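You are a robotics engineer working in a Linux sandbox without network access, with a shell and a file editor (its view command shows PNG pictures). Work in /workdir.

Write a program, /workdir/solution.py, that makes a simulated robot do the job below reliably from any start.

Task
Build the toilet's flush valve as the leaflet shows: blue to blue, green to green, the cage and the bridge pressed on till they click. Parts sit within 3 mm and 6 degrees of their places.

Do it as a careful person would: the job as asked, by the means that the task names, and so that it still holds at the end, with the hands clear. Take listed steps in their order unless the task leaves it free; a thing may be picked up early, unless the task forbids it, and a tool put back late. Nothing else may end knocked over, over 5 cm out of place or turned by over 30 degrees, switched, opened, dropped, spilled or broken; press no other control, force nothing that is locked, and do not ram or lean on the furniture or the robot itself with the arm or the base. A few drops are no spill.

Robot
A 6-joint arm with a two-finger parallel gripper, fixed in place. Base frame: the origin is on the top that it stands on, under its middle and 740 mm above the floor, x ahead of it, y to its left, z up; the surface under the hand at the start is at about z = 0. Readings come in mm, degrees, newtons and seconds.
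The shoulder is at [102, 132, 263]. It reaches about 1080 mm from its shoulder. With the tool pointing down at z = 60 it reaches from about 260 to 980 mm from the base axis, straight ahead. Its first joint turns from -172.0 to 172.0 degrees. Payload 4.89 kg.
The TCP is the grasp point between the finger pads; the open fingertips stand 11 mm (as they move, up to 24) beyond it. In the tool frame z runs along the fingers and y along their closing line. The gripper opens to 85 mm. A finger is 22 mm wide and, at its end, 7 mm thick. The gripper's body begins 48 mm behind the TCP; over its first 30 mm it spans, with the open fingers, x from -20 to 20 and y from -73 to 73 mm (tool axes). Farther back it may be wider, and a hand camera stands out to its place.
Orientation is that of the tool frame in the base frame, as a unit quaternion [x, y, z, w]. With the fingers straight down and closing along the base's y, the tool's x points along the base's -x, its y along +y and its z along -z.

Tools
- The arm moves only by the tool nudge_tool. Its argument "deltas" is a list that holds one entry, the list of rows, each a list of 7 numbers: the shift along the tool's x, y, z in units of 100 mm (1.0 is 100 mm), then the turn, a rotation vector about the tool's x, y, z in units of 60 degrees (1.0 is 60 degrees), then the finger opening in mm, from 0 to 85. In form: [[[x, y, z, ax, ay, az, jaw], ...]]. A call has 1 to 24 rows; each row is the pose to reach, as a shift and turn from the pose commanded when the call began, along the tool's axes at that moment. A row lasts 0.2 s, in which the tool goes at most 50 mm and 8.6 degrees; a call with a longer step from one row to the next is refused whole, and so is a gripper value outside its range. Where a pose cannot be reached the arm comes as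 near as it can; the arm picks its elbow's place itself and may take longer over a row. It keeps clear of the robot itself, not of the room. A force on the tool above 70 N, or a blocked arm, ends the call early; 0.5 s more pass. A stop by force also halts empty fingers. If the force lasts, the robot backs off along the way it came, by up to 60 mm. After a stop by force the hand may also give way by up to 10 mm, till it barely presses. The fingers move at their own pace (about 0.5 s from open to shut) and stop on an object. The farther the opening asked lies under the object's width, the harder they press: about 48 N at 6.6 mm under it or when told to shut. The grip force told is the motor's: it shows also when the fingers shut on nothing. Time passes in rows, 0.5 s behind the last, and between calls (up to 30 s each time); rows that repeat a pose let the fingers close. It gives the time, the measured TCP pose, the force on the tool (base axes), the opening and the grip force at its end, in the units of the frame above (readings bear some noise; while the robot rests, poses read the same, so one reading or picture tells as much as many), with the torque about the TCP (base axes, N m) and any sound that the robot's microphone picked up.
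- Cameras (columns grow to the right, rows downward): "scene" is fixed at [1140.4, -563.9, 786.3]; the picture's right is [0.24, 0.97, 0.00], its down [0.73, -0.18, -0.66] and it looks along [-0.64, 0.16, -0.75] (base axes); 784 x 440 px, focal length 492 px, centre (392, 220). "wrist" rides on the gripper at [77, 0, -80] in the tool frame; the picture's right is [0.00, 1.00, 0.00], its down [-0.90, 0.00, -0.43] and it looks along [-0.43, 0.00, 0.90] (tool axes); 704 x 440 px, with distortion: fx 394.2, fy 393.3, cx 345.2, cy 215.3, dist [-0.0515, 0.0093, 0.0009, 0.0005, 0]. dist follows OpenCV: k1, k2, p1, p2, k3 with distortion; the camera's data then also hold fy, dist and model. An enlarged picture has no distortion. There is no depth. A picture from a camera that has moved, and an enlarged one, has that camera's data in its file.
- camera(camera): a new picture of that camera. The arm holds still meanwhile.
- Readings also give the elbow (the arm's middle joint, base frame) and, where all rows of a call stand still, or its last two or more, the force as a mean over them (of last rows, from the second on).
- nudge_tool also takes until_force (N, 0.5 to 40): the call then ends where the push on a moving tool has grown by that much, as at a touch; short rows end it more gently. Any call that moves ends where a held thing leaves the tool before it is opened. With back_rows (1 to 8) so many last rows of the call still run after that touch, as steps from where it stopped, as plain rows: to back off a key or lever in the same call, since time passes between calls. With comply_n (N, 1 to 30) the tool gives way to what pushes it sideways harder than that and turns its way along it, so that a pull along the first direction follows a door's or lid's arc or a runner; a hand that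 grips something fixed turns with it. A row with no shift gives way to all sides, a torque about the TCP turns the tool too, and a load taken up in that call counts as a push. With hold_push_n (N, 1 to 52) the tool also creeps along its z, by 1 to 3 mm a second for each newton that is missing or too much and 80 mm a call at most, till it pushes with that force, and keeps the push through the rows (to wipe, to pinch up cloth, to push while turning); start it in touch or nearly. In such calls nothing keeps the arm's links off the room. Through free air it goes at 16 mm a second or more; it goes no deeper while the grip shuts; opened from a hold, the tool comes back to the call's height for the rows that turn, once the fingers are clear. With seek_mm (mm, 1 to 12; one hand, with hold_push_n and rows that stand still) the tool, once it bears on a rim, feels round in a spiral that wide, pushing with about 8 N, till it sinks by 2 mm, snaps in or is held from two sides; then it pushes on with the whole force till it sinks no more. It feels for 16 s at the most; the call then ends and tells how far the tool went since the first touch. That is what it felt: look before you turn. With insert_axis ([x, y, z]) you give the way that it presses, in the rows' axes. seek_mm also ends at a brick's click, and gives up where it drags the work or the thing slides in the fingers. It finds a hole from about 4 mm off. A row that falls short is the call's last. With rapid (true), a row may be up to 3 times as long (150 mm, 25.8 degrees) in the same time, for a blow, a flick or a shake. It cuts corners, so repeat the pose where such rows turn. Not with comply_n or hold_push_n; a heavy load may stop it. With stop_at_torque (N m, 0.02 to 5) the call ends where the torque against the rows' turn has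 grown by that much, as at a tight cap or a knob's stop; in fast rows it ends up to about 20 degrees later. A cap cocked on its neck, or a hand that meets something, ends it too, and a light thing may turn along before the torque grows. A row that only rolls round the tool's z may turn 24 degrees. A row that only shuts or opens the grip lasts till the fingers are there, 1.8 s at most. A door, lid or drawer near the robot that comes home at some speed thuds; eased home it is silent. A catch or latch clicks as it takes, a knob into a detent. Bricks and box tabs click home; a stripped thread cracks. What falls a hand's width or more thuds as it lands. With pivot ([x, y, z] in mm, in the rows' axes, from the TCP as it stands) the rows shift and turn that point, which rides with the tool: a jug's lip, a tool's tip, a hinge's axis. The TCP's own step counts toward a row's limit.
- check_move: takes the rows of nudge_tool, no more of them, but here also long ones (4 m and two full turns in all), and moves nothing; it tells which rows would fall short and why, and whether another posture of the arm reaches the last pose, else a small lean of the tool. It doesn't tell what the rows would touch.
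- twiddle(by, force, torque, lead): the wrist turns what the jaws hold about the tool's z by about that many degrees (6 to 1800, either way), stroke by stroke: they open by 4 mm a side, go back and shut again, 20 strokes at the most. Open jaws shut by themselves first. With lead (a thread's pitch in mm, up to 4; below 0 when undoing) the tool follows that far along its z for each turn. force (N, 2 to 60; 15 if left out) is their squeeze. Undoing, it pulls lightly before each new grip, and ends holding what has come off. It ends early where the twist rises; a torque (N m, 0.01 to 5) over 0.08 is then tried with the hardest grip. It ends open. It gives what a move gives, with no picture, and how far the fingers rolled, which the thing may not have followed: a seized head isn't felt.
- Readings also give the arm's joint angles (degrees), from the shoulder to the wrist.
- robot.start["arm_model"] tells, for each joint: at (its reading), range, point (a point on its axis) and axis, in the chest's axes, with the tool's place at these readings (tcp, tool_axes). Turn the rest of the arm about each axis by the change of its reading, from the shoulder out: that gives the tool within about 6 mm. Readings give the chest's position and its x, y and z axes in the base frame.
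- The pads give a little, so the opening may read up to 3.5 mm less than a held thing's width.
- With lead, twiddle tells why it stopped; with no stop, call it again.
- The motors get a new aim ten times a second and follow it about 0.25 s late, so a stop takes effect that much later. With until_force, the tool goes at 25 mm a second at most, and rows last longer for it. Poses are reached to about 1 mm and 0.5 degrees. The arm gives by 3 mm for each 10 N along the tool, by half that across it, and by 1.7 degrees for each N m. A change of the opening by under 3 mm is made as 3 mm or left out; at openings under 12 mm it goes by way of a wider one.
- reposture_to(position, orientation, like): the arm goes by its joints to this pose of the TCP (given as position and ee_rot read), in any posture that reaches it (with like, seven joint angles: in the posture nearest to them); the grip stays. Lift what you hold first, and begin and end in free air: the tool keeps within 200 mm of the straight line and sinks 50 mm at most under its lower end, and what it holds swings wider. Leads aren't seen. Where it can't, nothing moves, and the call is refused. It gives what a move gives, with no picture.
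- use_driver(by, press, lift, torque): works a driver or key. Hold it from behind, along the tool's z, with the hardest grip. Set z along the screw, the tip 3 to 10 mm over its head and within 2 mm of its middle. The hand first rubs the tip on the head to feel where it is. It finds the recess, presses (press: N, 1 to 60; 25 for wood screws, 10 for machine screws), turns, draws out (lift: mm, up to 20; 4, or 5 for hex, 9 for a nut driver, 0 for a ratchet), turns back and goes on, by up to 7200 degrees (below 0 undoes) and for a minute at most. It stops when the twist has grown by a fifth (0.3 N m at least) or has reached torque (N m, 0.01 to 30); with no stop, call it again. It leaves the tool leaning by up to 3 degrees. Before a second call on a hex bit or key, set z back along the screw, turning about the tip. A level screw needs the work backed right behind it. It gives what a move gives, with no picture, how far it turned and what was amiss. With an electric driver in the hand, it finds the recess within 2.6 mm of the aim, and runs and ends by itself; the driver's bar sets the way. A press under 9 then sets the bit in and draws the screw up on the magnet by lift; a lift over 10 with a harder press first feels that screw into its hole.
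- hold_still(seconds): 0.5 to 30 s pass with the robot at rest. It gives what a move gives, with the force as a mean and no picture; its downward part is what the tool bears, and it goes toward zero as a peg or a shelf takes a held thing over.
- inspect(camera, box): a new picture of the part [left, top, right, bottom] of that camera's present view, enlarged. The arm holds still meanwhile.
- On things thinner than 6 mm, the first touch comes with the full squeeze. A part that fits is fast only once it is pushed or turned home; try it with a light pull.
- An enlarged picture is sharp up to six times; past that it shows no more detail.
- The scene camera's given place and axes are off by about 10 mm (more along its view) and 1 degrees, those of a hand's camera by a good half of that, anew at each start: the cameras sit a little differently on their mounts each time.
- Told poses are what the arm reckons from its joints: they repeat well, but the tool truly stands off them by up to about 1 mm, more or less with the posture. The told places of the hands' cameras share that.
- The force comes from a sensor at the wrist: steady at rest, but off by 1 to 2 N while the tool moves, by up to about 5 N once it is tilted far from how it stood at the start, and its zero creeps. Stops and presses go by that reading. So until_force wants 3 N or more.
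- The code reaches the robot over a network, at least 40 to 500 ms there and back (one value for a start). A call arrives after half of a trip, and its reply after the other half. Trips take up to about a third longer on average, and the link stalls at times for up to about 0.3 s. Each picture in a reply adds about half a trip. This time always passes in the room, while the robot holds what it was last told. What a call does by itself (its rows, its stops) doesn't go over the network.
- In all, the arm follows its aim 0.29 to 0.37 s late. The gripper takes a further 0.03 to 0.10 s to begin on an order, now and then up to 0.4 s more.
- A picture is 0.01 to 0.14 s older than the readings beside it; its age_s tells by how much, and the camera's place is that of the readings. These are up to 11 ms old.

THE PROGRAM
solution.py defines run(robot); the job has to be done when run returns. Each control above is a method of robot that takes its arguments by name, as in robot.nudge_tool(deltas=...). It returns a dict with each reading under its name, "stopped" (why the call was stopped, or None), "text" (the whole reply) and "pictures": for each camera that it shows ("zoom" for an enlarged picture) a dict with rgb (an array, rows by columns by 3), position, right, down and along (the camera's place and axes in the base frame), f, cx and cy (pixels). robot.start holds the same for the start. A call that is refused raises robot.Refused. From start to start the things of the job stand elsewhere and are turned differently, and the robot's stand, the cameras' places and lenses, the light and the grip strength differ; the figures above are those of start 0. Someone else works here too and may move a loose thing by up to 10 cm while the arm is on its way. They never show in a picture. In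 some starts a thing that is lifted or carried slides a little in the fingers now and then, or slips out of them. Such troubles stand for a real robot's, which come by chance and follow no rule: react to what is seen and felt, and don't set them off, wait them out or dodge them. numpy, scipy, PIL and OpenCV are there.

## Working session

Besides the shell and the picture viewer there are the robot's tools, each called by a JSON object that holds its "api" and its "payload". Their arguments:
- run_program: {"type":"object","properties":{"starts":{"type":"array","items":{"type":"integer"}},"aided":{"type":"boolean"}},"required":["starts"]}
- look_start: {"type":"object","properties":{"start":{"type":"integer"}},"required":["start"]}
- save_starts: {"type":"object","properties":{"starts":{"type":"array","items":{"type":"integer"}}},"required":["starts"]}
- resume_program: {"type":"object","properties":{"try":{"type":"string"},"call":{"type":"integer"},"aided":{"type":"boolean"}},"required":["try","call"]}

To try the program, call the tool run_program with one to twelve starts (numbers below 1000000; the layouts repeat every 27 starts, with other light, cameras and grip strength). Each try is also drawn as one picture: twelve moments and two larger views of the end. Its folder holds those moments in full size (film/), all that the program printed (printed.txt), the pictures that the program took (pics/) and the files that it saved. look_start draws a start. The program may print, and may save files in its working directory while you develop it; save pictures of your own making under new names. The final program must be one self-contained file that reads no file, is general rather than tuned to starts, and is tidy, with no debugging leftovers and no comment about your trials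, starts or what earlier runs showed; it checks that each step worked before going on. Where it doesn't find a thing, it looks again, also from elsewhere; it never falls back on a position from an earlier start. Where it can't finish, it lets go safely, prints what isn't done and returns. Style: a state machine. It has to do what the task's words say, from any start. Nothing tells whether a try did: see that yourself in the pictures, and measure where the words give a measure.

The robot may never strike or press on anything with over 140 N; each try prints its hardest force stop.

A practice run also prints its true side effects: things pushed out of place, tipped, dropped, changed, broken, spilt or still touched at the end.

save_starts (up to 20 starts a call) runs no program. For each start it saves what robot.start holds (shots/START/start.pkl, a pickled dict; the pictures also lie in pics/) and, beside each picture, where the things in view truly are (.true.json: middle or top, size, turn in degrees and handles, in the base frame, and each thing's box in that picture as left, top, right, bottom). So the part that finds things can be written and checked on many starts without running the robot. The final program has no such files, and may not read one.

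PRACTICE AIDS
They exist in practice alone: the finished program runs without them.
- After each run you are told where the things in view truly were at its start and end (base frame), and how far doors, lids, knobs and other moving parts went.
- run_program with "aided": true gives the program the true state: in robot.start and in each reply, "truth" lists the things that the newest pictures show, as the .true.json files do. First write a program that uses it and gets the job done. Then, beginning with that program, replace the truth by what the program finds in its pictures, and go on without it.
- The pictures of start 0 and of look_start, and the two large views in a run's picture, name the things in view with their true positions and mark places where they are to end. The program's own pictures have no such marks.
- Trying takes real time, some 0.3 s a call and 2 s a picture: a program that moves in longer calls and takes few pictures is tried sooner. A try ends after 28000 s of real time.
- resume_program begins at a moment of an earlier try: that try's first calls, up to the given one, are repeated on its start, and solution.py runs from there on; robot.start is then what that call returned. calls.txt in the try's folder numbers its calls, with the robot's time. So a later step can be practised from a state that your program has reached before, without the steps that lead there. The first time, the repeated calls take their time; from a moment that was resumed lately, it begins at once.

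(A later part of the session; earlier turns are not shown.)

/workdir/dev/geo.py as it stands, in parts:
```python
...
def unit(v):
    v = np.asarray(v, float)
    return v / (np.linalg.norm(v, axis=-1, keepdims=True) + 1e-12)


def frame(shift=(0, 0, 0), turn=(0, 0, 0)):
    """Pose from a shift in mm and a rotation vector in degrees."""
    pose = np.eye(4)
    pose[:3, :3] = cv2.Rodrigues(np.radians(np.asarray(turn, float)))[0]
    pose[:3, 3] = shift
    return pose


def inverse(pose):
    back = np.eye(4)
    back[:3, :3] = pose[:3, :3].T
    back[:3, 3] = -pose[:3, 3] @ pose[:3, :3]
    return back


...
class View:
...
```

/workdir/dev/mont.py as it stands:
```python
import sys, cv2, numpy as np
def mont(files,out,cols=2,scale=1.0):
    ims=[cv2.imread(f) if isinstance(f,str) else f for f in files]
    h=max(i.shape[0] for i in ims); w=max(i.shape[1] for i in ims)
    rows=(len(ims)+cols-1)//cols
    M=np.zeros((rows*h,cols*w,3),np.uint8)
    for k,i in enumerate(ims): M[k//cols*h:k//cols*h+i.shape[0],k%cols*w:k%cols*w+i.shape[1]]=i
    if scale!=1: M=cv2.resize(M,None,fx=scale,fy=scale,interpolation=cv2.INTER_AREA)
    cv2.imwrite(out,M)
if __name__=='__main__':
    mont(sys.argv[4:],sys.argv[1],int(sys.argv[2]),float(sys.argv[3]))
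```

View /workdir/tmp/a.png

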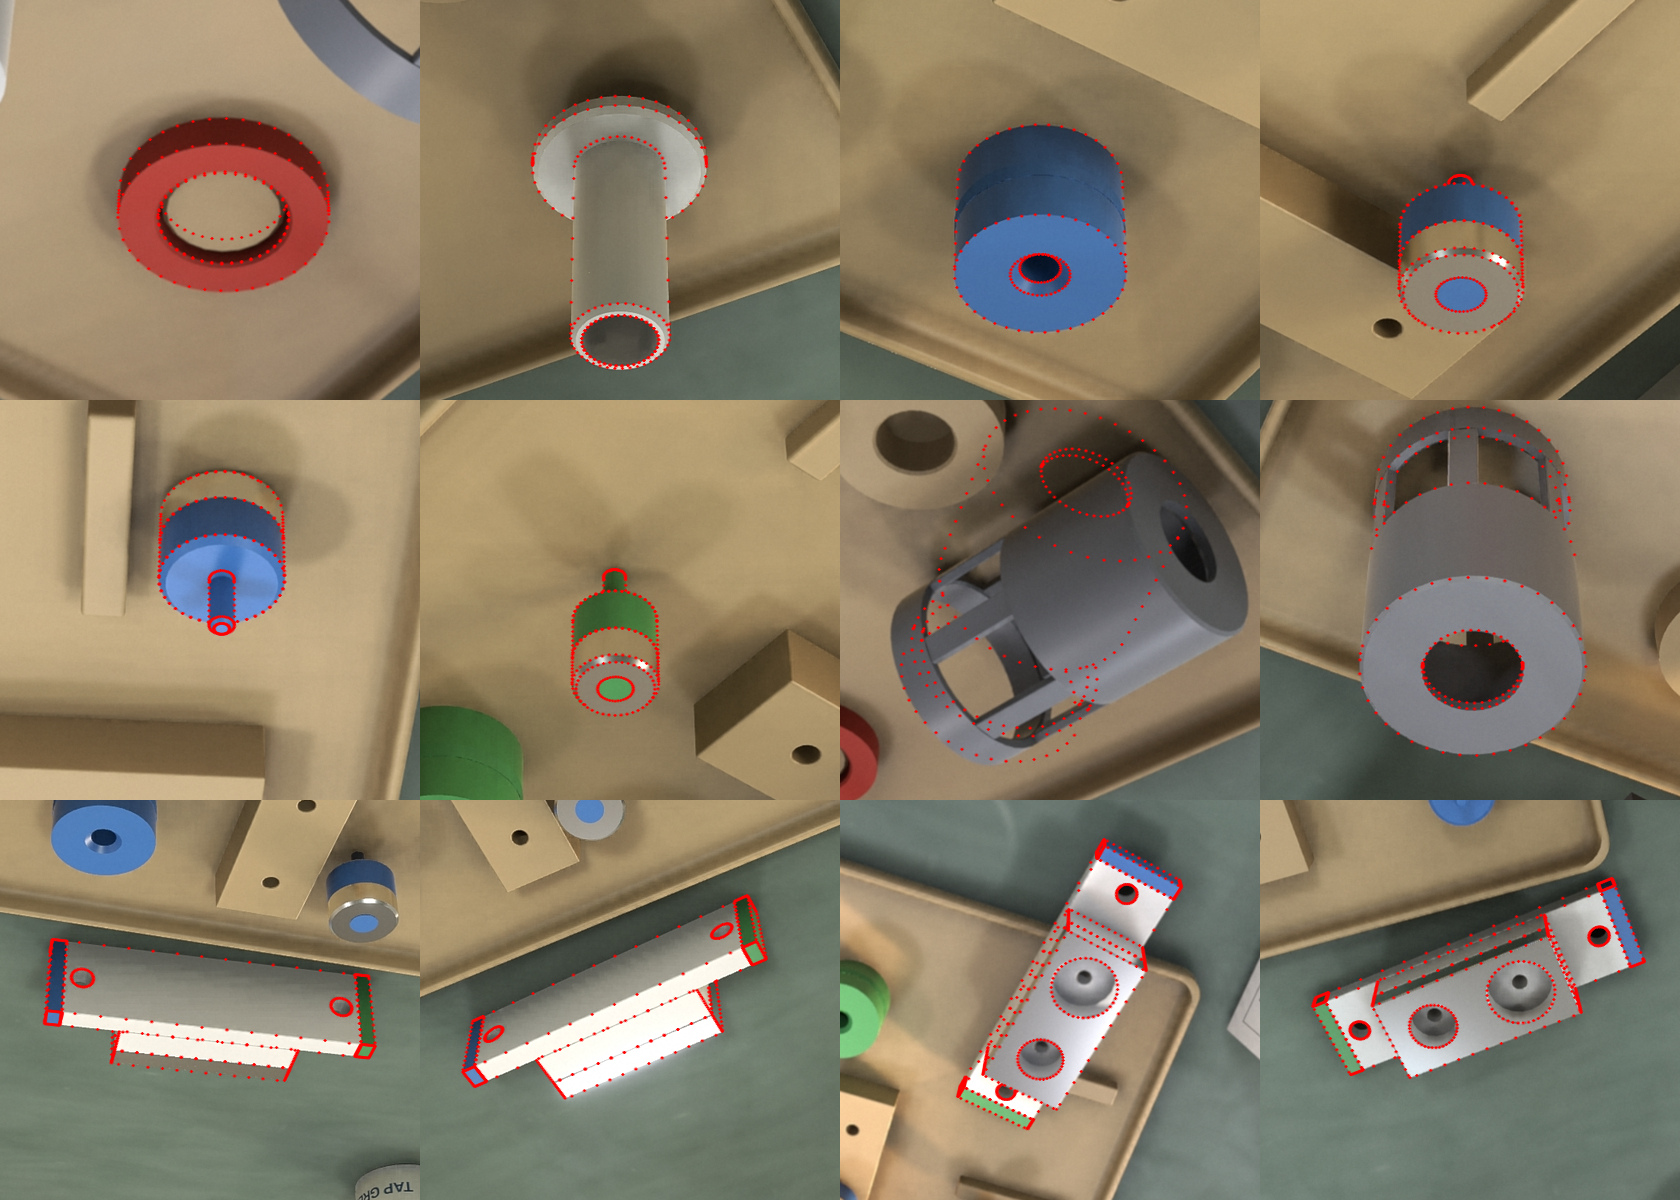

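```bash
cd /workdir
cat > dev/kin.py <<'EOF'
def joints_of(pose):
    z = pose[:3, 2]
    wrist = pose[:3, 3] - 242 * z - (60, 0, 263)
    r = np.hypot(*wrist[:2])
    if r < 150:
        return None
    pan = np.arctan2(wrist[1], wrist[0]) - np.arcsin(134 / r)
    out, side = np.array([np.cos(pan), np.sin(pan), 0]), np.array([-np.sin(pan), np.cos(pan), 0])
    link = unit(np.cross(z, side))
    a, h = (wrist - 100 * link) @ out, (wrist - 100 * link)[2]
    c = (a * a + h * h - 425 ** 2 - 392 ** 2) / (2 * 425 * 392)
    if abs(c) > 1:
        return None
    elbow = np.arccos(c)
    lift = np.arctan2(a, h) - np.arctan2(392 * np.sin(elbow), 425 + 392 * c)
    pitch = lift + elbow + np.arctan2(link[2], link @ out)
    return np.degrees([pan, lift, elbow, pitch, np.arccos(z @ side), np.arctan2(pose[:3, 1] @ link, -pose[:3, 0] @ link)])


def pose_of(joints):
    pan, lift, elbow, pitch, bend, roll = np.radians(joints)
    out, side = np.array([np.cos(pan), np.sin(pan), 0]), np.array([-np.sin(pan), np.cos(pan), 0])
    bent = lift + elbow
    link = np.cos(pitch - bent) * out + np.sin(pitch - bent) * Z
    z = np.cos(bend) * side + np.sin(bend) * np.cross(side, link)
    x = -np.cos(roll) * link + np.sin(roll) * np.cross(z, link)
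    wrist = ((60, 0, 263) + 134 * side + 100 * link
             + (425 * np.sin(lift) + 392 * np.sin(bent)) * out + (425 * np.cos(lift) + 392 * np.cos(bent)) * Z)
    pose = np.eye(4)
    pose[:3] = np.column_stack([x, np.cross(z, x), z, wrist + 242 * z])
    return pose
EOF
python3 - <<'EOF'
exec(open('dev/geo.py').read()); exec(open('dev/kin.py').read())
import pickle
np.set_printoptions(precision=3,suppress=True,linewidth=200)
A=[]
for f in ['003_start0','004_start1','004_start6','004_start13','006_start8']:
  B=[]
  for P in pickle.load(open(f'runs/{f}/log.pkl','rb')):
    if P['rgb'].shape[1]>710: continue
    T=np.eye(4); T[:3,:3]=P['tcp'][1]; T[:3,3]=P['tcp'][0]
    assert abs(pose_of(joints_of(T))-T).max()<1e-6, (pose_of(joints_of(T)),T)
    M=inverse(T)@View(P).told; B.append(np.r_[M[:3,3],M[:3,2],M[:3,0]])
  print(f,np.mean(B,0)); A+=B
print(np.mean(A,0),np.std(A,0))
EOF
cat dev/geo.py dev/kin.py > solution.py; cat >> solution.py <<'EOF'
import pickle,time
MOUNT=np.eye(4); MOUNT[:3]=np.column_stack([[0,1,0],[-.9030,0,-.4297],[-.4297,0,.9030],[76.8,0,-79.8]])
def tcp(r):
    T=np.eye(4); T[:3,:3]=Rotation.from_quat(r['ee_rot']).as_matrix(); T[:3,3]=r['position']; return T
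def okq(q): return q is not None and 35<q[2]<125 and abs(q[5])<150 and q[0]>-105
def run(robot):
    last=robot.start; log=[]
    def keep(r,key,name):
        P=dict(r['pictures'][key]); P.update(name=name,truth=r['truth'],tcp=tcp(r),joints=r['joint angles'],grip=r['grip_width']); log.append(P)
    keep(last,'scene','scene0')
    T={t['name']:np.array(t['centre']) for t in last['truth'] if 'centre' in t}
    a=(T['valve seal']+T['valve cage']+T['overflow tube'])/3; b=(T['blue float']+T['green float']+T['small flush button']+T['large flush button'])/4
    if np.hypot(*a[:2])<np.hypot(*b[:2]): a,b=b,a
    for name,c,roll in (('far',a,-70),('base',T['flush valve base'],10),('near',b,100)):
        c=np.array([c[0],c[1],20.]); best=None
        for yaw in range(0,360,10):
            for tilt in (-25,-15,0,10):
                P=frame(turn=[0,0,yaw])@frame(turn=[180,0,0])@frame(turn=[0,-tilt,0]); C=P@MOUNT
                P[:3,3]=c-C[:3,2]*(310+C[2,3]-20)/-C[2,2]-C[:3,3]; q=joints_of(P)
                if not okq(q) or np.hypot(P[0,3]-60,P[1,3])<380: continue
                cost=abs(q[5]-roll)+2*abs(tilt+8)
                if best is None or cost<best[0]: best=(cost,P,q)
        _,P,q=best
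        try: last=robot.reposture_to(position=list(map(float,P[:3,3])),orientation=list(map(float,Rotation.from_matrix(P[:3,:3]).as_quat())),like=list(map(float,np.insert(q,2,0))))
        except robot.Refused as e: print('refused',e,q); continue
        print(name,q.round(),last['time_s'],(tcp(last)-P)[:3,3].round(1))
        keep(robot.inspect(camera='wrist',box=[0,0,704,440]),'zoom',name)
        keep(robot.inspect(camera='wrist',box=[150,93,540,337]),'zoom',name+'z')
        if name=='base': keep(robot.camera(camera='scene'),'scene','scene1')
    keep(robot.camera(camera='scene'),'scene','scene2')
    pickle.dump(log,open('log.pkl','wb'))
EOF
```

```text
Traceback (most recent call last):
  File "<stdin>", line 10, in <module>
AssertionError: (array([[   0.382,    0.924,    0.   ,  516.6  ],
       [   0.924,   -0.382,    0.   , -443.   ],
       [   0.   ,    0.   ,   -1.   ,  241.9  ],
       [   0.   ,    0.   ,    0.   ,    1.   ]]), array([[  -1.   ,    0.002,    0.   ,  516.6  ],
       [   0.002,    1.   ,    0.   , -443.   ],
       [   0.   ,    0.   ,   -1.   ,  241.9  ],
       [   0.   ,    0.   ,    0.   ,    1.   ]]))
```

```bash
cd /workdir; sed -i 's/x = -np.cos(roll) \* link + np.sin(roll) \* np.cross(z, link)/x = -np.cos(roll) * link - np.sin(roll) * np.cross(z, link)/' dev/kin.py solution.py
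python3 - <<'EOF'
exec(open('dev/geo.py').read()); exec(open('dev/kin.py').read())
import pickle
np.set_printoptions(precision=4,suppress=True,linewidth=200)
A=[]
for f in ['003_start0','004_start1','004_start6','004_start13','006_start8']:
  B=[]
  for P in pickle.load(open(f'runs/{f}/log.pkl','rb')):
    if P['rgb'].shape[1]>710: continue
    T=np.eye(4); T[:3,:3]=P['tcp'][1]; T[:3,3]=P['tcp'][0]
    assert abs(pose_of(joints_of(T))-T).max()<1e-6, (pose_of(joints_of(T)),T)
    M=inverse(T)@View(P).told; B.append(np.r_[M[:3,3],M[:3,2],M[:3,0]])
  print(f,np.mean(B,0)); A+=B
print(np.mean(A,0),np.std(A,0))
EOF
```

```text
003_start0 [ 76.7155  -0.1306 -79.9148  -0.4299   0.0007   0.9029   0.0012   1.      -0.0002]
004_start1 [ 76.8177   0.265  -79.711   -0.4301  -0.0005   0.9028  -0.0008   1.       0.0002]
004_start6 [ 77.1725   0.2249 -79.8238  -0.4294   0.0007   0.9031   0.0005   1.      -0.0006]
004_start13 [ 76.7864  -0.0018 -79.7727  -0.4294   0.0009   0.9031   0.0007   1.      -0.0007]
006_start8 [ 77.0112  -0.5333 -79.7679  -0.4293   0.0011   0.9032   0.0018   1.      -0.0004]
[ 76.8679   0.0312 -79.8127  -0.4297   0.0005   0.903    0.0006   1.      -0.0003] [0.375  0.4311 0.2887 0.0013 0.0017 0.0006 0.0013 0.     0.0018]
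```

{"api": "run_program", "payload": {"starts": [0,1,2,3,4,5,6,7,8,9], "aided": true}}

```text
start 0: the program crashed; ended at 3 s after 2 calls; force stops 0; side effects: none; picture: runs/007_start0/film.png
truly, at the start (base frame, mm): flush valve base middle [568.0, -443.0, 63.0], turned 63.0 degrees; valve seal middle [708.0, -674.0, 9.0], turned 161.0 degrees; overflow tube middle [774.0, -630.0, 42.0], turned -66.0 degrees; blue float middle [431.0, -305.0, 18.0], turned -111.0 degrees; green float middle [375.0, -379.0, 18.0], turned 108.0 degrees; large flush button middle [277.0, -287.0, 22.0], turned -95.0 degrees; small flush button middle [293.0, -363.0, 22.0], turned 70.0 degrees; valve cage middle [601.0, -650.0, 47.0], turned 135.0 degrees; button bridge middle [321.0, -143.0, 29.0], turned -44.0 degrees; valve top tray middle [347.0, -311.0, 11.0], turned 135.0 degrees
truly, at the end (base frame, mm): flush valve base middle [568.0, -443.0, 63.0], turned 63.0 degrees; valve seal middle [708.0, -674.0, 9.0], turned 161.0 degrees; overflow tube middle [774.0, -630.0, 42.0], turned -66.0 degrees; blue float middle [431.0, -305.0, 18.0], turned -111.0 degrees; green float middle [375.0, -379.0, 18.0], turned 108.0 degrees; large flush button middle [277.0, -287.0, 22.0], turned -95.0 degrees; small flush button middle [293.0, -363.0, 22.0], turned 70.0 degrees; valve cage middle [601.0, -650.0, 47.0], turned 135.0 degrees; button bridge middle [321.0, -143.0, 29.0], turned -44.0 degrees; flush valve leaflet middle [393.0, -714.0, 133.0], turned 133.0 degrees; valve body tray middle [679.0, -643.0, 9.0], turned 135.0 degrees
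far [-59.  51.  37.  87.  90. -49.] 2.7 [ 0.2 -0.5 -0.3]
Traceback (most recent call last):
  File "solution.py", line 216, in run
    keep(robot.inspect(camera='wrist',box=[0,0,704,440]),'zoom',name)
    ~~~~^^^^^^^^^^^^^^^^^^^^^^^^^^^^^^^^^^^^^^^^^^^^^^^^^^^^^^^^^^^^^
  File "solution.py", line 198, in keep
    P=dict(r['pictures'][key]); P.update(name=name,truth=r['truth'],tcp=tcp(r),joints=r['joint angles'],grip=r['grip_width']); log.append(P)
                                                                        ~~~^^^
  File "solution.py", line 193, in tcp
    T=np.eye(4); T[:3,:3]=Rotation.from_quat(r['ee_rot']).as_matrix(); T[:3,3]=r['position']; return T
                                             ~^^^^^^^^^^
KeyError: 'ee_rot'

start 1: the program crashed; ended at 3 s after 2 calls; force stops 0; side effects: none; picture: runs/007_start1/film.png
truly, at the start (base frame, mm): flush valve base middle [145.0, -541.0, 63.0], turned -91.0 degrees; valve seal middle [171.0, -359.0, 9.0], turned -90.0 degrees; overflow tube middle [222.0, -257.0, 42.0], turned -151.0 degrees; blue float middle [150.0, -825.0, 18.0], turned -90.0 degrees; green float middle [201.0, -737.0, 18.0], turned -133.0 degrees; large flush button middle [220.0, -845.0, 26.0], turned -90.0 degrees; small flush button middle [297.0, -834.0, 22.0], turned -8.0 degrees; valve cage middle [296.0, -333.0, 33.0], turned 37.0 degrees; button bridge middle [296.0, -697.0, 31.0], turned -100.0 degrees; flush valve leaflet middle [477.0, -485.0, 133.0], turned -90.0 degrees; valve body tray middle [221.0, -314.0, 9.0], turned -90.0 degrees; valve top tray middle [225.0, -785.0, 11.0], turned -90.0 degrees
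truly, at the end (base frame, mm): flush valve base middle [145.0, -541.0, 63.0], turned -91.0 degrees; valve seal middle [171.0, -359.0, 9.0], turned -90.0 degrees; overflow tube middle [222.0, -257.0, 42.0], turned -151.0 degrees; blue float middle [150.0, -825.0, 18.0], turned -90.0 degrees; green float middle [201.0, -737.0, 18.0], turned -133.0 degrees; large flush button middle [220.0, -845.0, 26.0], turned -90.0 degrees; small flush button middle [297.0, -834.0, 22.0], turned -8.0 degrees; valve cage middle [296.0, -333.0, 33.0], turned 37.0 degrees; button bridge middle [296.0, -697.0, 31.0], turned -100.0 degrees; valve top tray middle [225.0, -785.0, 11.0], turned -90.0 degrees
far [-95.  41.  54.  95.  90. -75.] 2.2 [-0.3 -0.2 -0.2]
Traceback (most recent call last):
  File "solution.py", line 216, in run
    keep(robot.inspect(camera='wrist',box=[0,0,704,440]),'zoom',name)
    ~~~~^^^^^^^^^^^^^^^^^^^^^^^^^^^^^^^^^^^^^^^^^^^^^^^^^^^^^^^^^^^^^
  File "solution.py", line 198, in keep
    P=dict(r['pictures'][key]); P.update(name=name,truth=r['truth'],tcp=tcp(r),joints=r['joint angles'],grip=r['grip_width']); log.append(P)
                                                                        ~~~^^^
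  File "solution.py", line 193, in tcp
    T=np.eye(4); T[:3,:3]=Rotation.from_quat(r['ee_rot']).as_matrix(); T[:3,3]=r['position']; return T
                                             ~^^^^^^^^^^
KeyError: 'ee_rot'

start 2: the program crashed; ended at 3 s after 2 calls; force stops 0; side effects: none; picture: runs/007_start2/film.png
truly, at the start (base frame, mm): flush valve base middle [258.0, -501.0, 63.0], turned -132.0 degrees; valve seal middle [262.0, -236.0, 9.0], turned -107.0 degrees; overflow tube middle [366.0, -201.0, 43.0], turned -107.0 degrees; blue float middle [332.0, -706.0, 18.0], turned -98.0 degrees; green float middle [269.0, -706.0, 18.0], turned -45.0 degrees; large flush button middle [261.0, -793.0, 22.0], turned -55.0 degrees; small flush button middle [381.0, -677.0, 22.0], turned 3.0 degrees; valve cage middle [330.0, -271.0, 33.0], turned 123.0 degrees; button bridge middle [450.0, -827.0, 32.0], turned 84.0 degrees; valve body tray middle [286.0, -225.0, 9.0], turned -107.0 degrees; valve top tray middle [325.0, -735.0, 11.0], turned -90.0 degrees
truly, at the end (base frame, mm): flush valve base middle [258.0, -501.0, 63.0], turned -132.0 degrees; valve seal middle [262.0, -236.0, 9.0], turned -107.0 degrees; overflow tube middle [366.0, -201.0, 43.0], turned -107.0 degrees; blue float middle [332.0, -706.0, 18.0], turned -98.0 degrees; green float middle [269.0, -706.0, 18.0], turned -45.0 degrees; large flush button middle [261.0, -793.0, 22.0], turned -55.0 degrees; small flush button middle [381.0, -677.0, 22.0], turned 3.0 degrees; valve cage middle [330.0, -271.0, 33.0], turned 123.0 degrees; button bridge middle [450.0, -827.0, 32.0], turned 84.0 degrees; valve top tray middle [325.0, -735.0, 11.0], turned -90.0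 degrees; flush valve leaflet middle [570.0, -500.0, 133.0], turned -90.0 degrees
far [-78.  42.  52.  88. 104. -67.] 2.1 [ 0.4  0.4 -0.6]
Traceback (most recent call last):
  File "solution.py", line 216, in run
    keep(robot.inspect(camera='wrist',box=[0,0,704,440]),'zoom',name)
    ~~~~^^^^^^^^^^^^^^^^^^^^^^^^^^^^^^^^^^^^^^^^^^^^^^^^^^^^^^^^^^^^^
  File "solution.py", line 198, in keep
    P=dict(r['pictures'][key]); P.update(name=name,truth=r['truth'],tcp=tcp(r),joints=r['joint angles'],grip=r['grip_width']); log.append(P)
                                                                        ~~~^^^
  File "solution.py", line 193, in tcp
    T=np.eye(4); T[:3,:3]=Rotation.from_quat(r['ee_rot']).as_matrix(); T[:3,3]=r['position']; return T
                                             ~^^^^^^^^^^
KeyError: 'ee_rot'

start 3: the program crashed; ended at 2 s after 2 calls; force stops 0; side effects: none; picture: runs/007_start3/film.png
truly, at the start (base frame, mm): flush valve base middle [265.0, -543.0, 63.0], turned -75.0 degrees; valve seal middle [271.0, -305.0, 9.0], turned -15.0 degrees; overflow tube middle [354.0, -271.0, 42.0], turned 15.0 degrees; blue float middle [313.0, -757.0, 18.0], turned 28.0 degrees; green float middle [250.0, -745.0, 18.0], turned -90.0 degrees; large flush button middle [368.0, -845.0, 22.0], turned 5.0 degrees; small flush button middle [381.0, -773.0, 22.0], turned -58.0 degrees; valve cage middle [373.0, -334.0, 47.0], turned -81.0 degrees; button bridge middle [261.0, -934.0, 18.0], turned -8.0 degrees; valve body tray middle [306.0, -293.0, 9.0], turned -81.0 degrees; thread tape reel middle [462.0, 7.0, 23.0], turned -90.0 degrees; thread tape reel middle [460.0, 10.0, 8.0], turned -90.0 degrees; flush valve leaflet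 middle [570.0, -550.0, 133.0], turned -90.0 degrees
truly, at the end (base frame, mm): flush valve base middle [265.0, -543.0, 63.0], turned -75.0 degrees; valve seal middle [271.0, -305.0, 9.0], turned -15.0 degrees; overflow tube middle [354.0, -271.0, 42.0], turned 15.0 degrees; blue float middle [313.0, -757.0, 18.0], turned 28.0 degrees; green float middle [250.0, -745.0, 18.0], turned -90.0 degrees; large flush button middle [368.0, -845.0, 22.0], turned 5.0 degrees; small flush button middle [381.0, -773.0, 22.0], turned -58.0 degrees; valve cage middle [373.0, -334.0, 47.0], turned -81.0 degrees; button bridge middle [261.0, -934.0, 18.0], turned -8.0 degrees; valve top tray middle [325.0, -785.0, 11.0], turned -90.0 degrees; flush valve leaflet middle [570.0, -550.0, 133.0], turned -90.0 degrees
far [-87.  39.  58.  96.  90. -67.] 2.3 [-0.5 -0.2 -0.4]
Traceback (most recent call last):
  File "solution.py", line 216, in run
    keep(robot.inspect(camera='wrist',box=[0,0,704,440]),'zoom',name)
    ~~~~^^^^^^^^^^^^^^^^^^^^^^^^^^^^^^^^^^^^^^^^^^^^^^^^^^^^^^^^^^^^^
  File "solution.py", line 198, in keep
    P=dict(r['pictures'][key]); P.update(name=name,truth=r['truth'],tcp=tcp(r),joints=r['joint angles'],grip=r['grip_width']); log.append(P)
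                                                                        ~~~^^^
  File "solution.py", line 193, in tcp
    T=np.eye(4); T[:3,:3]=Rotation.from_quat(r['ee_rot']).as_matrix(); T[:3,3]=r['position']; return T
                                             ~^^^^^^^^^^
KeyError: 'ee_rot'

start 4: the program crashed; ended at 3 s after 2 calls; force stops 0; side effects: none; picture: runs/007_start4/film.png
truly, at the start (base frame, mm): flush valve base middle [532.0, -438.0, 63.0], turned -122.0 degrees; valve seal middle [736.0, -682.0, 9.0], turned 54.0 degrees; overflow tube middle [760.0, -612.0, 42.0], turned -41.0 degrees; blue float middle [371.0, -230.0, 18.0], turned 135.0 degrees; green float middle [407.0, -317.0, 18.0], turned 72.0 degrees; large flush button middle [245.0, -321.0, 22.0], turned 60.0 degrees; small flush button middle [341.0, -339.0, 22.0], turned -110.0 degrees; valve cage middle [640.0, -614.0, 33.0], turned 8.0 degrees; button bridge middle [323.0, -432.0, 31.0], turned -42.0 degrees
truly, at the end (base frame, mm): flush valve base middle [532.0, -438.0, 63.0], turned -122.0 degrees; valve seal middle [736.0, -682.0, 9.0], turned 54.0 degrees; overflow tube middle [760.0, -612.0, 42.0], turned -41.0 degrees; blue float middle [371.0, -230.0, 18.0], turned 135.0 degrees; green float middle [407.0, -317.0, 18.0], turned 72.0 degrees; large flush button middle [245.0, -321.0, 22.0], turned 60.0 degrees; small flush button middle [341.0, -339.0, 22.0], turned -110.0 degrees; valve cage middle [640.0, -614.0, 33.0], turned 8.0 degrees; button bridge middle [323.0, -432.0, 31.0], turned -42.0 degrees; valve body tray middle [679.0, -643.0, 9.0], turned 135.0 degrees; flush valve leaflet middle [340.0, -650.0, 133.0], turned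 135.0 degrees
far [-57.  51.  37.  87.  90. -47.] 2.4 [-0.  -0.6  0. ]
Traceback (most recent call last):
  File "solution.py", line 216, in run
    keep(robot.inspect(camera='wrist',box=[0,0,704,440]),'zoom',name)
    ~~~~^^^^^^^^^^^^^^^^^^^^^^^^^^^^^^^^^^^^^^^^^^^^^^^^^^^^^^^^^^^^^
  File "solution.py", line 198, in keep
    P=dict(r['pictures'][key]); P.update(name=name,truth=r['truth'],tcp=tcp(r),joints=r['joint angles'],grip=r['grip_width']); log.append(P)
                                                                        ~~~^^^
  File "solution.py", line 193, in tcp
    T=np.eye(4); T[:3,:3]=Rotation.from_quat(r['ee_rot']).as_matrix(); T[:3,3]=r['position']; return T
                                             ~^^^^^^^^^^
KeyError: 'ee_rot'

start 5: the program crashed; ended at 3 s after 2 calls; force stops 0; side effects: none; picture: runs/007_start5/film.png
truly, at the start (base frame, mm): flush valve base middle [329.0, -560.0, 63.0], turned 15.0 degrees; valve seal middle [269.0, -382.0, 9.0], turned -86.0 degrees; overflow tube middle [282.0, -298.0, 42.0], turned 158.0 degrees; blue float middle [248.0, -832.0, 18.0], turned -89.0 degrees; green float middle [246.0, -752.0, 18.0], turned -89.0 degrees; large flush button middle [303.0, -754.0, 22.0], turned -91.0 degrees; small flush button middle [340.0, -724.0, 22.0], turned -88.0 degrees; valve cage middle [373.0, -335.0, 33.0], turned 15.0 degrees; button bridge middle [405.0, -870.0, 31.0], turned -104.0 degrees; flush valve leaflet middle [570.0, -550.0, 133.0], turned -90.0 degrees; valve body tray middle [316.0, -333.0, 9.0], turned -86.0 degrees
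truly, at the end (base frame, mm): flush valve base middle [329.0, -560.0, 63.0], turned 15.0 degrees; valve seal middle [269.0, -382.0, 9.0], turned -86.0 degrees; overflow tube middle [282.0, -298.0, 42.0], turned 158.0 degrees; blue float middle [248.0, -832.0, 18.0], turned -89.0 degrees; green float middle [246.0, -752.0, 18.0], turned -89.0 degrees; large flush button middle [303.0, -754.0, 22.0], turned -91.0 degrees; small flush button middle [340.0, -724.0, 22.0], turned -88.0 degrees; valve cage middle [373.0, -335.0, 33.0], turned 15.0 degrees; button bridge middle [405.0, -870.0, 31.0], turned -104.0 degrees; valve top tray middle [322.0, -790.0, 11.0], turned -89.0 degrees; flush valve leaflet middle [570.0, -550.0, 133.0], turned -90.0 degrees
far [-80.  48.  41.  84. 104. -70.] 2.9 [1.  0.4 0. ]
Traceback (most recent call last):
  File "solution.py", line 216, in run
    keep(robot.inspect(camera='wrist',box=[0,0,704,440]),'zoom',name)
    ~~~~^^^^^^^^^^^^^^^^^^^^^^^^^^^^^^^^^^^^^^^^^^^^^^^^^^^^^^^^^^^^^
  File "solution.py", line 198, in keep
    P=dict(r['pictures'][key]); P.update(name=name,truth=r['truth'],tcp=tcp(r),joints=r['joint angles'],grip=r['grip_width']); log.append(P)
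                                                                        ~~~^^^
  File "solution.py", line 193, in tcp
    T=np.eye(4); T[:3,:3]=Rotation.from_quat(r['ee_rot']).as_matrix(); T[:3,3]=r['position']; return T
                                             ~^^^^^^^^^^
KeyError: 'ee_rot'

start 6: the program crashed; ended at 4 s after 2 calls; force stops 0; side effects: none; picture: runs/007_start6/film.png
truly, at the start (base frame, mm): flush valve base middle [261.0, -555.0, 63.0], turned -94.0 degrees; valve seal middle [246.0, -328.0, 9.0], turned 137.0 degrees; overflow tube middle [398.0, -360.0, 42.0], turned 39.0 degrees; blue float middle [250.0, -825.0, 18.0], turned -90.0 degrees; green float middle [250.0, -745.0, 18.0], turned -90.0 degrees; large flush button middle [355.0, -839.0, 22.0], turned -18.0 degrees; small flush button middle [325.0, -738.0, 22.0], turned -150.0 degrees; valve cage middle [252.0, -247.0, 33.0], turned 24.0 degrees; button bridge middle [320.0, -943.0, 19.0], turned 3.0 degrees; valve body tray middle [325.0, -315.0, 9.0], turned -90.0 degrees; flush valve leaflet middle [584.0, -561.0, 133.0], turned -90.0 degrees; thread tape reel middle [462.0, 7.0, 23.0], turned -90.0 degrees; thread tape reel middle [460.0, 10.0, 8.0], turned -90.0 degrees
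truly, at the end (base frame, mm): flush valve base middle [261.0, -555.0, 63.0], turned -94.0 degrees; valve seal middle [246.0, -328.0, 9.0], turned 137.0 degrees; blue float middle [250.0, -825.0, 18.0], turned -90.0 degrees; green float middle [250.0, -745.0, 18.0], turned -90.0 degrees; large flush button middle [355.0, -839.0, 22.0], turned -18.0 degrees; small flush button middle [325.0, -738.0, 22.0], turned -150.0 degrees; valve cage middle [252.0, -247.0, 33.0], turned 24.0 degrees; button bridge middle [320.0, -943.0, 19.0], turned 3.0 degrees; valve top tray middle [325.0, -785.0, 11.0], turned -90.0 degrees
far [-89.  39.  58.  96.  90. -69.] 3.1 [ 1.3  0.7 -0.2]
Traceback (most recent call last):
  File "solution.py", line 216, in run
    keep(robot.inspect(camera='wrist',box=[0,0,704,440]),'zoom',name)
    ~~~~^^^^^^^^^^^^^^^^^^^^^^^^^^^^^^^^^^^^^^^^^^^^^^^^^^^^^^^^^^^^^
  File "solution.py", line 198, in keep
    P=dict(r['pictures'][key]); P.update(name=name,truth=r['truth'],tcp=tcp(r),joints=r['joint angles'],grip=r['grip_width']); log.append(P)
                                                                        ~~~^^^
  File "solution.py", line 193, in tcp
    T=np.eye(4); T[:3,:3]=Rotation.from_quat(r['ee_rot']).as_matrix(); T[:3,3]=r['position']; return T
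                                             ~^^^^^^^^^^
KeyError: 'ee_rot'

start 7: the program crashed; ended at 2 s after 2 calls; force stops 0; side effects: none; picture: runs/007_start7/film.png
truly, at the start (base frame, mm): flush valve base middle [280.0, -524.0, 63.0], turned 4.0 degrees; valve seal middle [254.0, -373.0, 9.0], turned -86.0 degrees; overflow tube middle [314.0, -257.0, 42.0], turned -57.0 degrees; blue float middle [257.0, -800.0, 18.0], turned 127.0 degrees; green float middle [322.0, -740.0, 18.0], turned -20.0 degrees; large flush button middle [315.0, -837.0, 26.0], turned -91.0 degrees; small flush button middle [390.0, -790.0, 22.0], turned -172.0 degrees; valve cage middle [364.0, -370.0, 47.0], turned -86.0 degrees; button bridge middle [493.0, -821.0, 27.0], turned -160.0 degrees; valve body tray middle [300.0, -325.0, 9.0], turned -86.0 degrees; flush valve leaflet middle [572.0, -534.0, 133.0], turned -90.0 degrees; valve top tray middle [321.0, -777.0, 11.0], turned -91.0 degrees
truly, at the end (base frame, mm): flush valve base middle [280.0, -524.0, 63.0], turned 4.0 degrees; valve seal middle [254.0, -373.0, 9.0], turned -86.0 degrees; overflow tube middle [314.0, -257.0, 42.0], turned -57.0 degrees; blue float middle [257.0, -800.0, 18.0], turned 127.0 degrees; green float middle [322.0, -740.0, 18.0], turned -20.0 degrees; large flush button middle [315.0, -837.0, 26.0], turned -91.0 degrees; small flush button middle [390.0, -790.0, 22.0], turned -172.0 degrees; valve cage middle [364.0, -370.0, 47.0], turned -86.0 degrees; button bridge middle [493.0, -821.0, 27.0], turned -160.0 degrees; valve top tray middle [321.0, -777.0, 11.0], turned -91.0 degrees
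far [-87.  40.  55.  95.  90. -67.] 2.0 [-0.2 -0.7  0.2]
Traceback (most recent call last):
  File "solution.py", line 216, in run
    keep(robot.inspect(camera='wrist',box=[0,0,704,440]),'zoom',name)
    ~~~~^^^^^^^^^^^^^^^^^^^^^^^^^^^^^^^^^^^^^^^^^^^^^^^^^^^^^^^^^^^^^
  File "solution.py", line 198, in keep
    P=dict(r['pictures'][key]); P.update(name=name,truth=r['truth'],tcp=tcp(r),joints=r['joint angles'],grip=r['grip_width']); log.append(P)
                                                                        ~~~^^^
  File "solution.py", line 193, in tcp
    T=np.eye(4); T[:3,:3]=Rotation.from_quat(r['ee_rot']).as_matrix(); T[:3,3]=r['position']; return T
                                             ~^^^^^^^^^^
KeyError: 'ee_rot'

start 8: the program crashed; ended at 4 s after 2 calls; force stops 0; side effects: none; picture: runs/007_start8/film.png
truly, at the start (base frame, mm): flush valve base middle [699.0, 87.0, 63.0], turned -175.0 degrees; valve seal middle [931.0, 86.0, 9.0], turned -175.0 degrees; overflow tube middle [974.0, -10.0, 42.0], turned -166.0 degrees; blue float middle [425.0, 100.0, 18.0], turned -180.0 degrees; green float middle [505.0, 100.0, 18.0], turned -180.0 degrees; large flush button middle [530.0, 47.0, 22.0], turned 97.0 degrees; small flush button middle [500.0, 7.0, 22.0], turned 7.0 degrees; valve cage middle [885.0, -35.0, 47.0], turned 180.0 degrees; button bridge middle [530.0, -73.0, 31.0], turned 3.0 degrees; flush valve leaflet middle [697.0, -236.0, 133.0], turned -180.0 degrees; valve top tray middle [465.0, 25.0, 11.0], turned -180.0 degrees; tap grease tub middle [140.0, -130.0, 20.0], turned 160.0 degrees; pillowcase middle [362.0, -571.0, 140.0], its own corners [[136.0, -716.0, 141.0], [558.0, -713.0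, 140.0], [578.0, -440.0, 140.0], [155.0, -444.0, 140.0]], 100% lying open
truly, at the end (base frame, mm): flush valve base middle [699.0, 87.0, 63.0], turned -175.0 degrees; valve seal middle [931.0, 86.0, 9.0], turned -175.0 degrees; overflow tube middle [974.0, -10.0, 42.0], turned -166.0 degrees; blue float middle [425.0, 100.0, 18.0], turned -180.0 degrees; green float middle [505.0, 100.0, 18.0], turned -180.0 degrees; large flush button middle [530.0, 47.0, 22.0], turned 97.0 degrees; small flush button middle [500.0, 7.0, 22.0], turned 7.0 degrees; valve cage middle [885.0, -35.0, 47.0], turned 180.0 degrees; button bridge middle [530.0, -73.0, 31.0], turned 3.0 degrees; valve body tray middle [935.0, 25.0, 9.0], turned 180.0 degrees; flush valve leaflet middle [697.0, -236.0, 133.0], turned -180.0 degrees
far [-14.  49.  40.  89.  90. -74.] 2.9 [ 0.2  0.2 -0.1]
Traceback (most recent call last):
  File "solution.py", line 216, in run
    keep(robot.inspect(camera='wrist',box=[0,0,704,440]),'zoom',name)
    ~~~~^^^^^^^^^^^^^^^^^^^^^^^^^^^^^^^^^^^^^^^^^^^^^^^^^^^^^^^^^^^^^
  File "solution.py", line 198, in keep
    P=dict(r['pictures'][key]); P.update(name=name,truth=r['truth'],tcp=tcp(r),joints=r['joint angles'],grip=r['grip_width']); log.append(P)
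                                                                        ~~~^^^
  File "solution.py", line 193, in tcp
    T=np.eye(4); T[:3,:3]=Rotation.from_quat(r['ee_rot']).as_matrix(); T[:3,3]=r['position']; return T
                                             ~^^^^^^^^^^
KeyError: 'ee_rot'

start 9: the program crashed; ended at 3 s after 2 calls; force stops 0; side effects: none; picture: runs/007_start9/film.png
truly, at the start (base frame, mm): flush valve base middle [334.0, -546.0, 63.0], turned 147.0 degrees; valve seal middle [256.0, -306.0, 9.0], turned -61.0 degrees; overflow tube middle [350.0, -267.0, 42.0], turned -142.0 degrees; blue float middle [361.0, -782.0, 18.0], turned -179.0 degrees; green float middle [389.0, -855.0, 18.0], turned 138.0 degrees; large flush button middle [247.0, -749.0, 22.0], turned -15.0 degrees; small flush button middle [271.0, -802.0, 22.0], turned -108.0 degrees; valve cage middle [363.0, -368.0, 33.0], turned -38.0 degrees; button bridge middle [319.0, -698.0, 22.0], turned 0.0 degrees; valve body tray middle [325.0, -315.0, 9.0], turned -90.0 degrees
truly, at the end (base frame, mm): flush valve base middle [334.0, -546.0, 63.0], turned 147.0 degrees; valve seal middle [256.0, -306.0, 9.0], turned -61.0 degrees; overflow tube middle [350.0, -267.0, 42.0], turned -142.0 degrees; blue float middle [361.0, -782.0, 18.0], turned -179.0 degrees; green float middle [389.0, -855.0, 18.0], turned 138.0 degrees; large flush button middle [247.0, -749.0, 22.0], turned -15.0 degrees; small flush button middle [271.0, -802.0, 22.0], turned -108.0 degrees; valve cage middle [363.0, -368.0, 33.0], turned -38.0 degrees; button bridge middle [319.0, -698.0, 22.0], turned 0.0 degrees; valve top tray middle [325.0, -785.0, 11.0],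 turned -90.0 degrees
far [-88.  41.  54.  95.  90. -68.] 2.0 [-0.3 -0.5 -0.8]
Traceback (most recent call last):
  File "solution.py", line 216, in run
    keep(robot.inspect(camera='wrist',box=[0,0,704,440]),'zoom',name)
    ~~~~^^^^^^^^^^^^^^^^^^^^^^^^^^^^^^^^^^^^^^^^^^^^^^^^^^^^^^^^^^^^^
  File "solution.py", line 198, in keep
    P=dict(r['pictures'][key]); P.update(name=name,truth=r['truth'],tcp=tcp(r),joints=r['joint angles'],grip=r['grip_width']); log.append(P)
                                                                        ~~~^^^
  File "solution.py", line 193, in tcp
    T=np.eye(4); T[:3,:3]=Rotation.from_quat(r['ee_rot']).as_matrix(); T[:3,3]=r['position']; return T
                                             ~^^^^^^^^^^
KeyError: 'ee_rot'
```

```bash
cd /workdir; rm -rf runs/007_*; sed -i "s/tcp=tcp(r),joints=r\['joint angles'\],grip=r\['grip_width'\]/tcp=tcp(last),joints=last['joint angles'],grip=last['grip_width']/; s/truth=r\['truth'\]/truth=r.get('truth')/" solution.py; sed -i "s/print(name,q.round(),last\['time_s'\].*$/pass/" solution.py; cp solution.py dev/collect.py; tail -32 solution.py | head -12
```

```text
    return pose
import pickle,time
MOUNT=np.eye(4); MOUNT[:3]=np.column_stack([[0,1,0],[-.9030,0,-.4297],[-.4297,0,.9030],[76.8,0,-79.8]])
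def tcp(r):
    T=np.eye(4); T[:3,:3]=Rotation.from_quat(r['ee_rot']).as_matrix(); T[:3,3]=r['position']; return T
def okq(q): return q is not None and 35<q[2]<125 and abs(q[5])<150 and q[0]>-105
def run(robot):
    last=robot.start; log=[]
    def keep(r,key,name):
        P=dict(r['pictures'][key]); P.update(name=name,truth=r.get('truth'),tcp=tcp(last),joints=last['joint angles'],grip=last['grip_width']); log.append(P)
    keep(last,'scene','scene0')
    T={t['name']:np.array(t['centre']) for t in last['truth'] if 'centre' in t}
```

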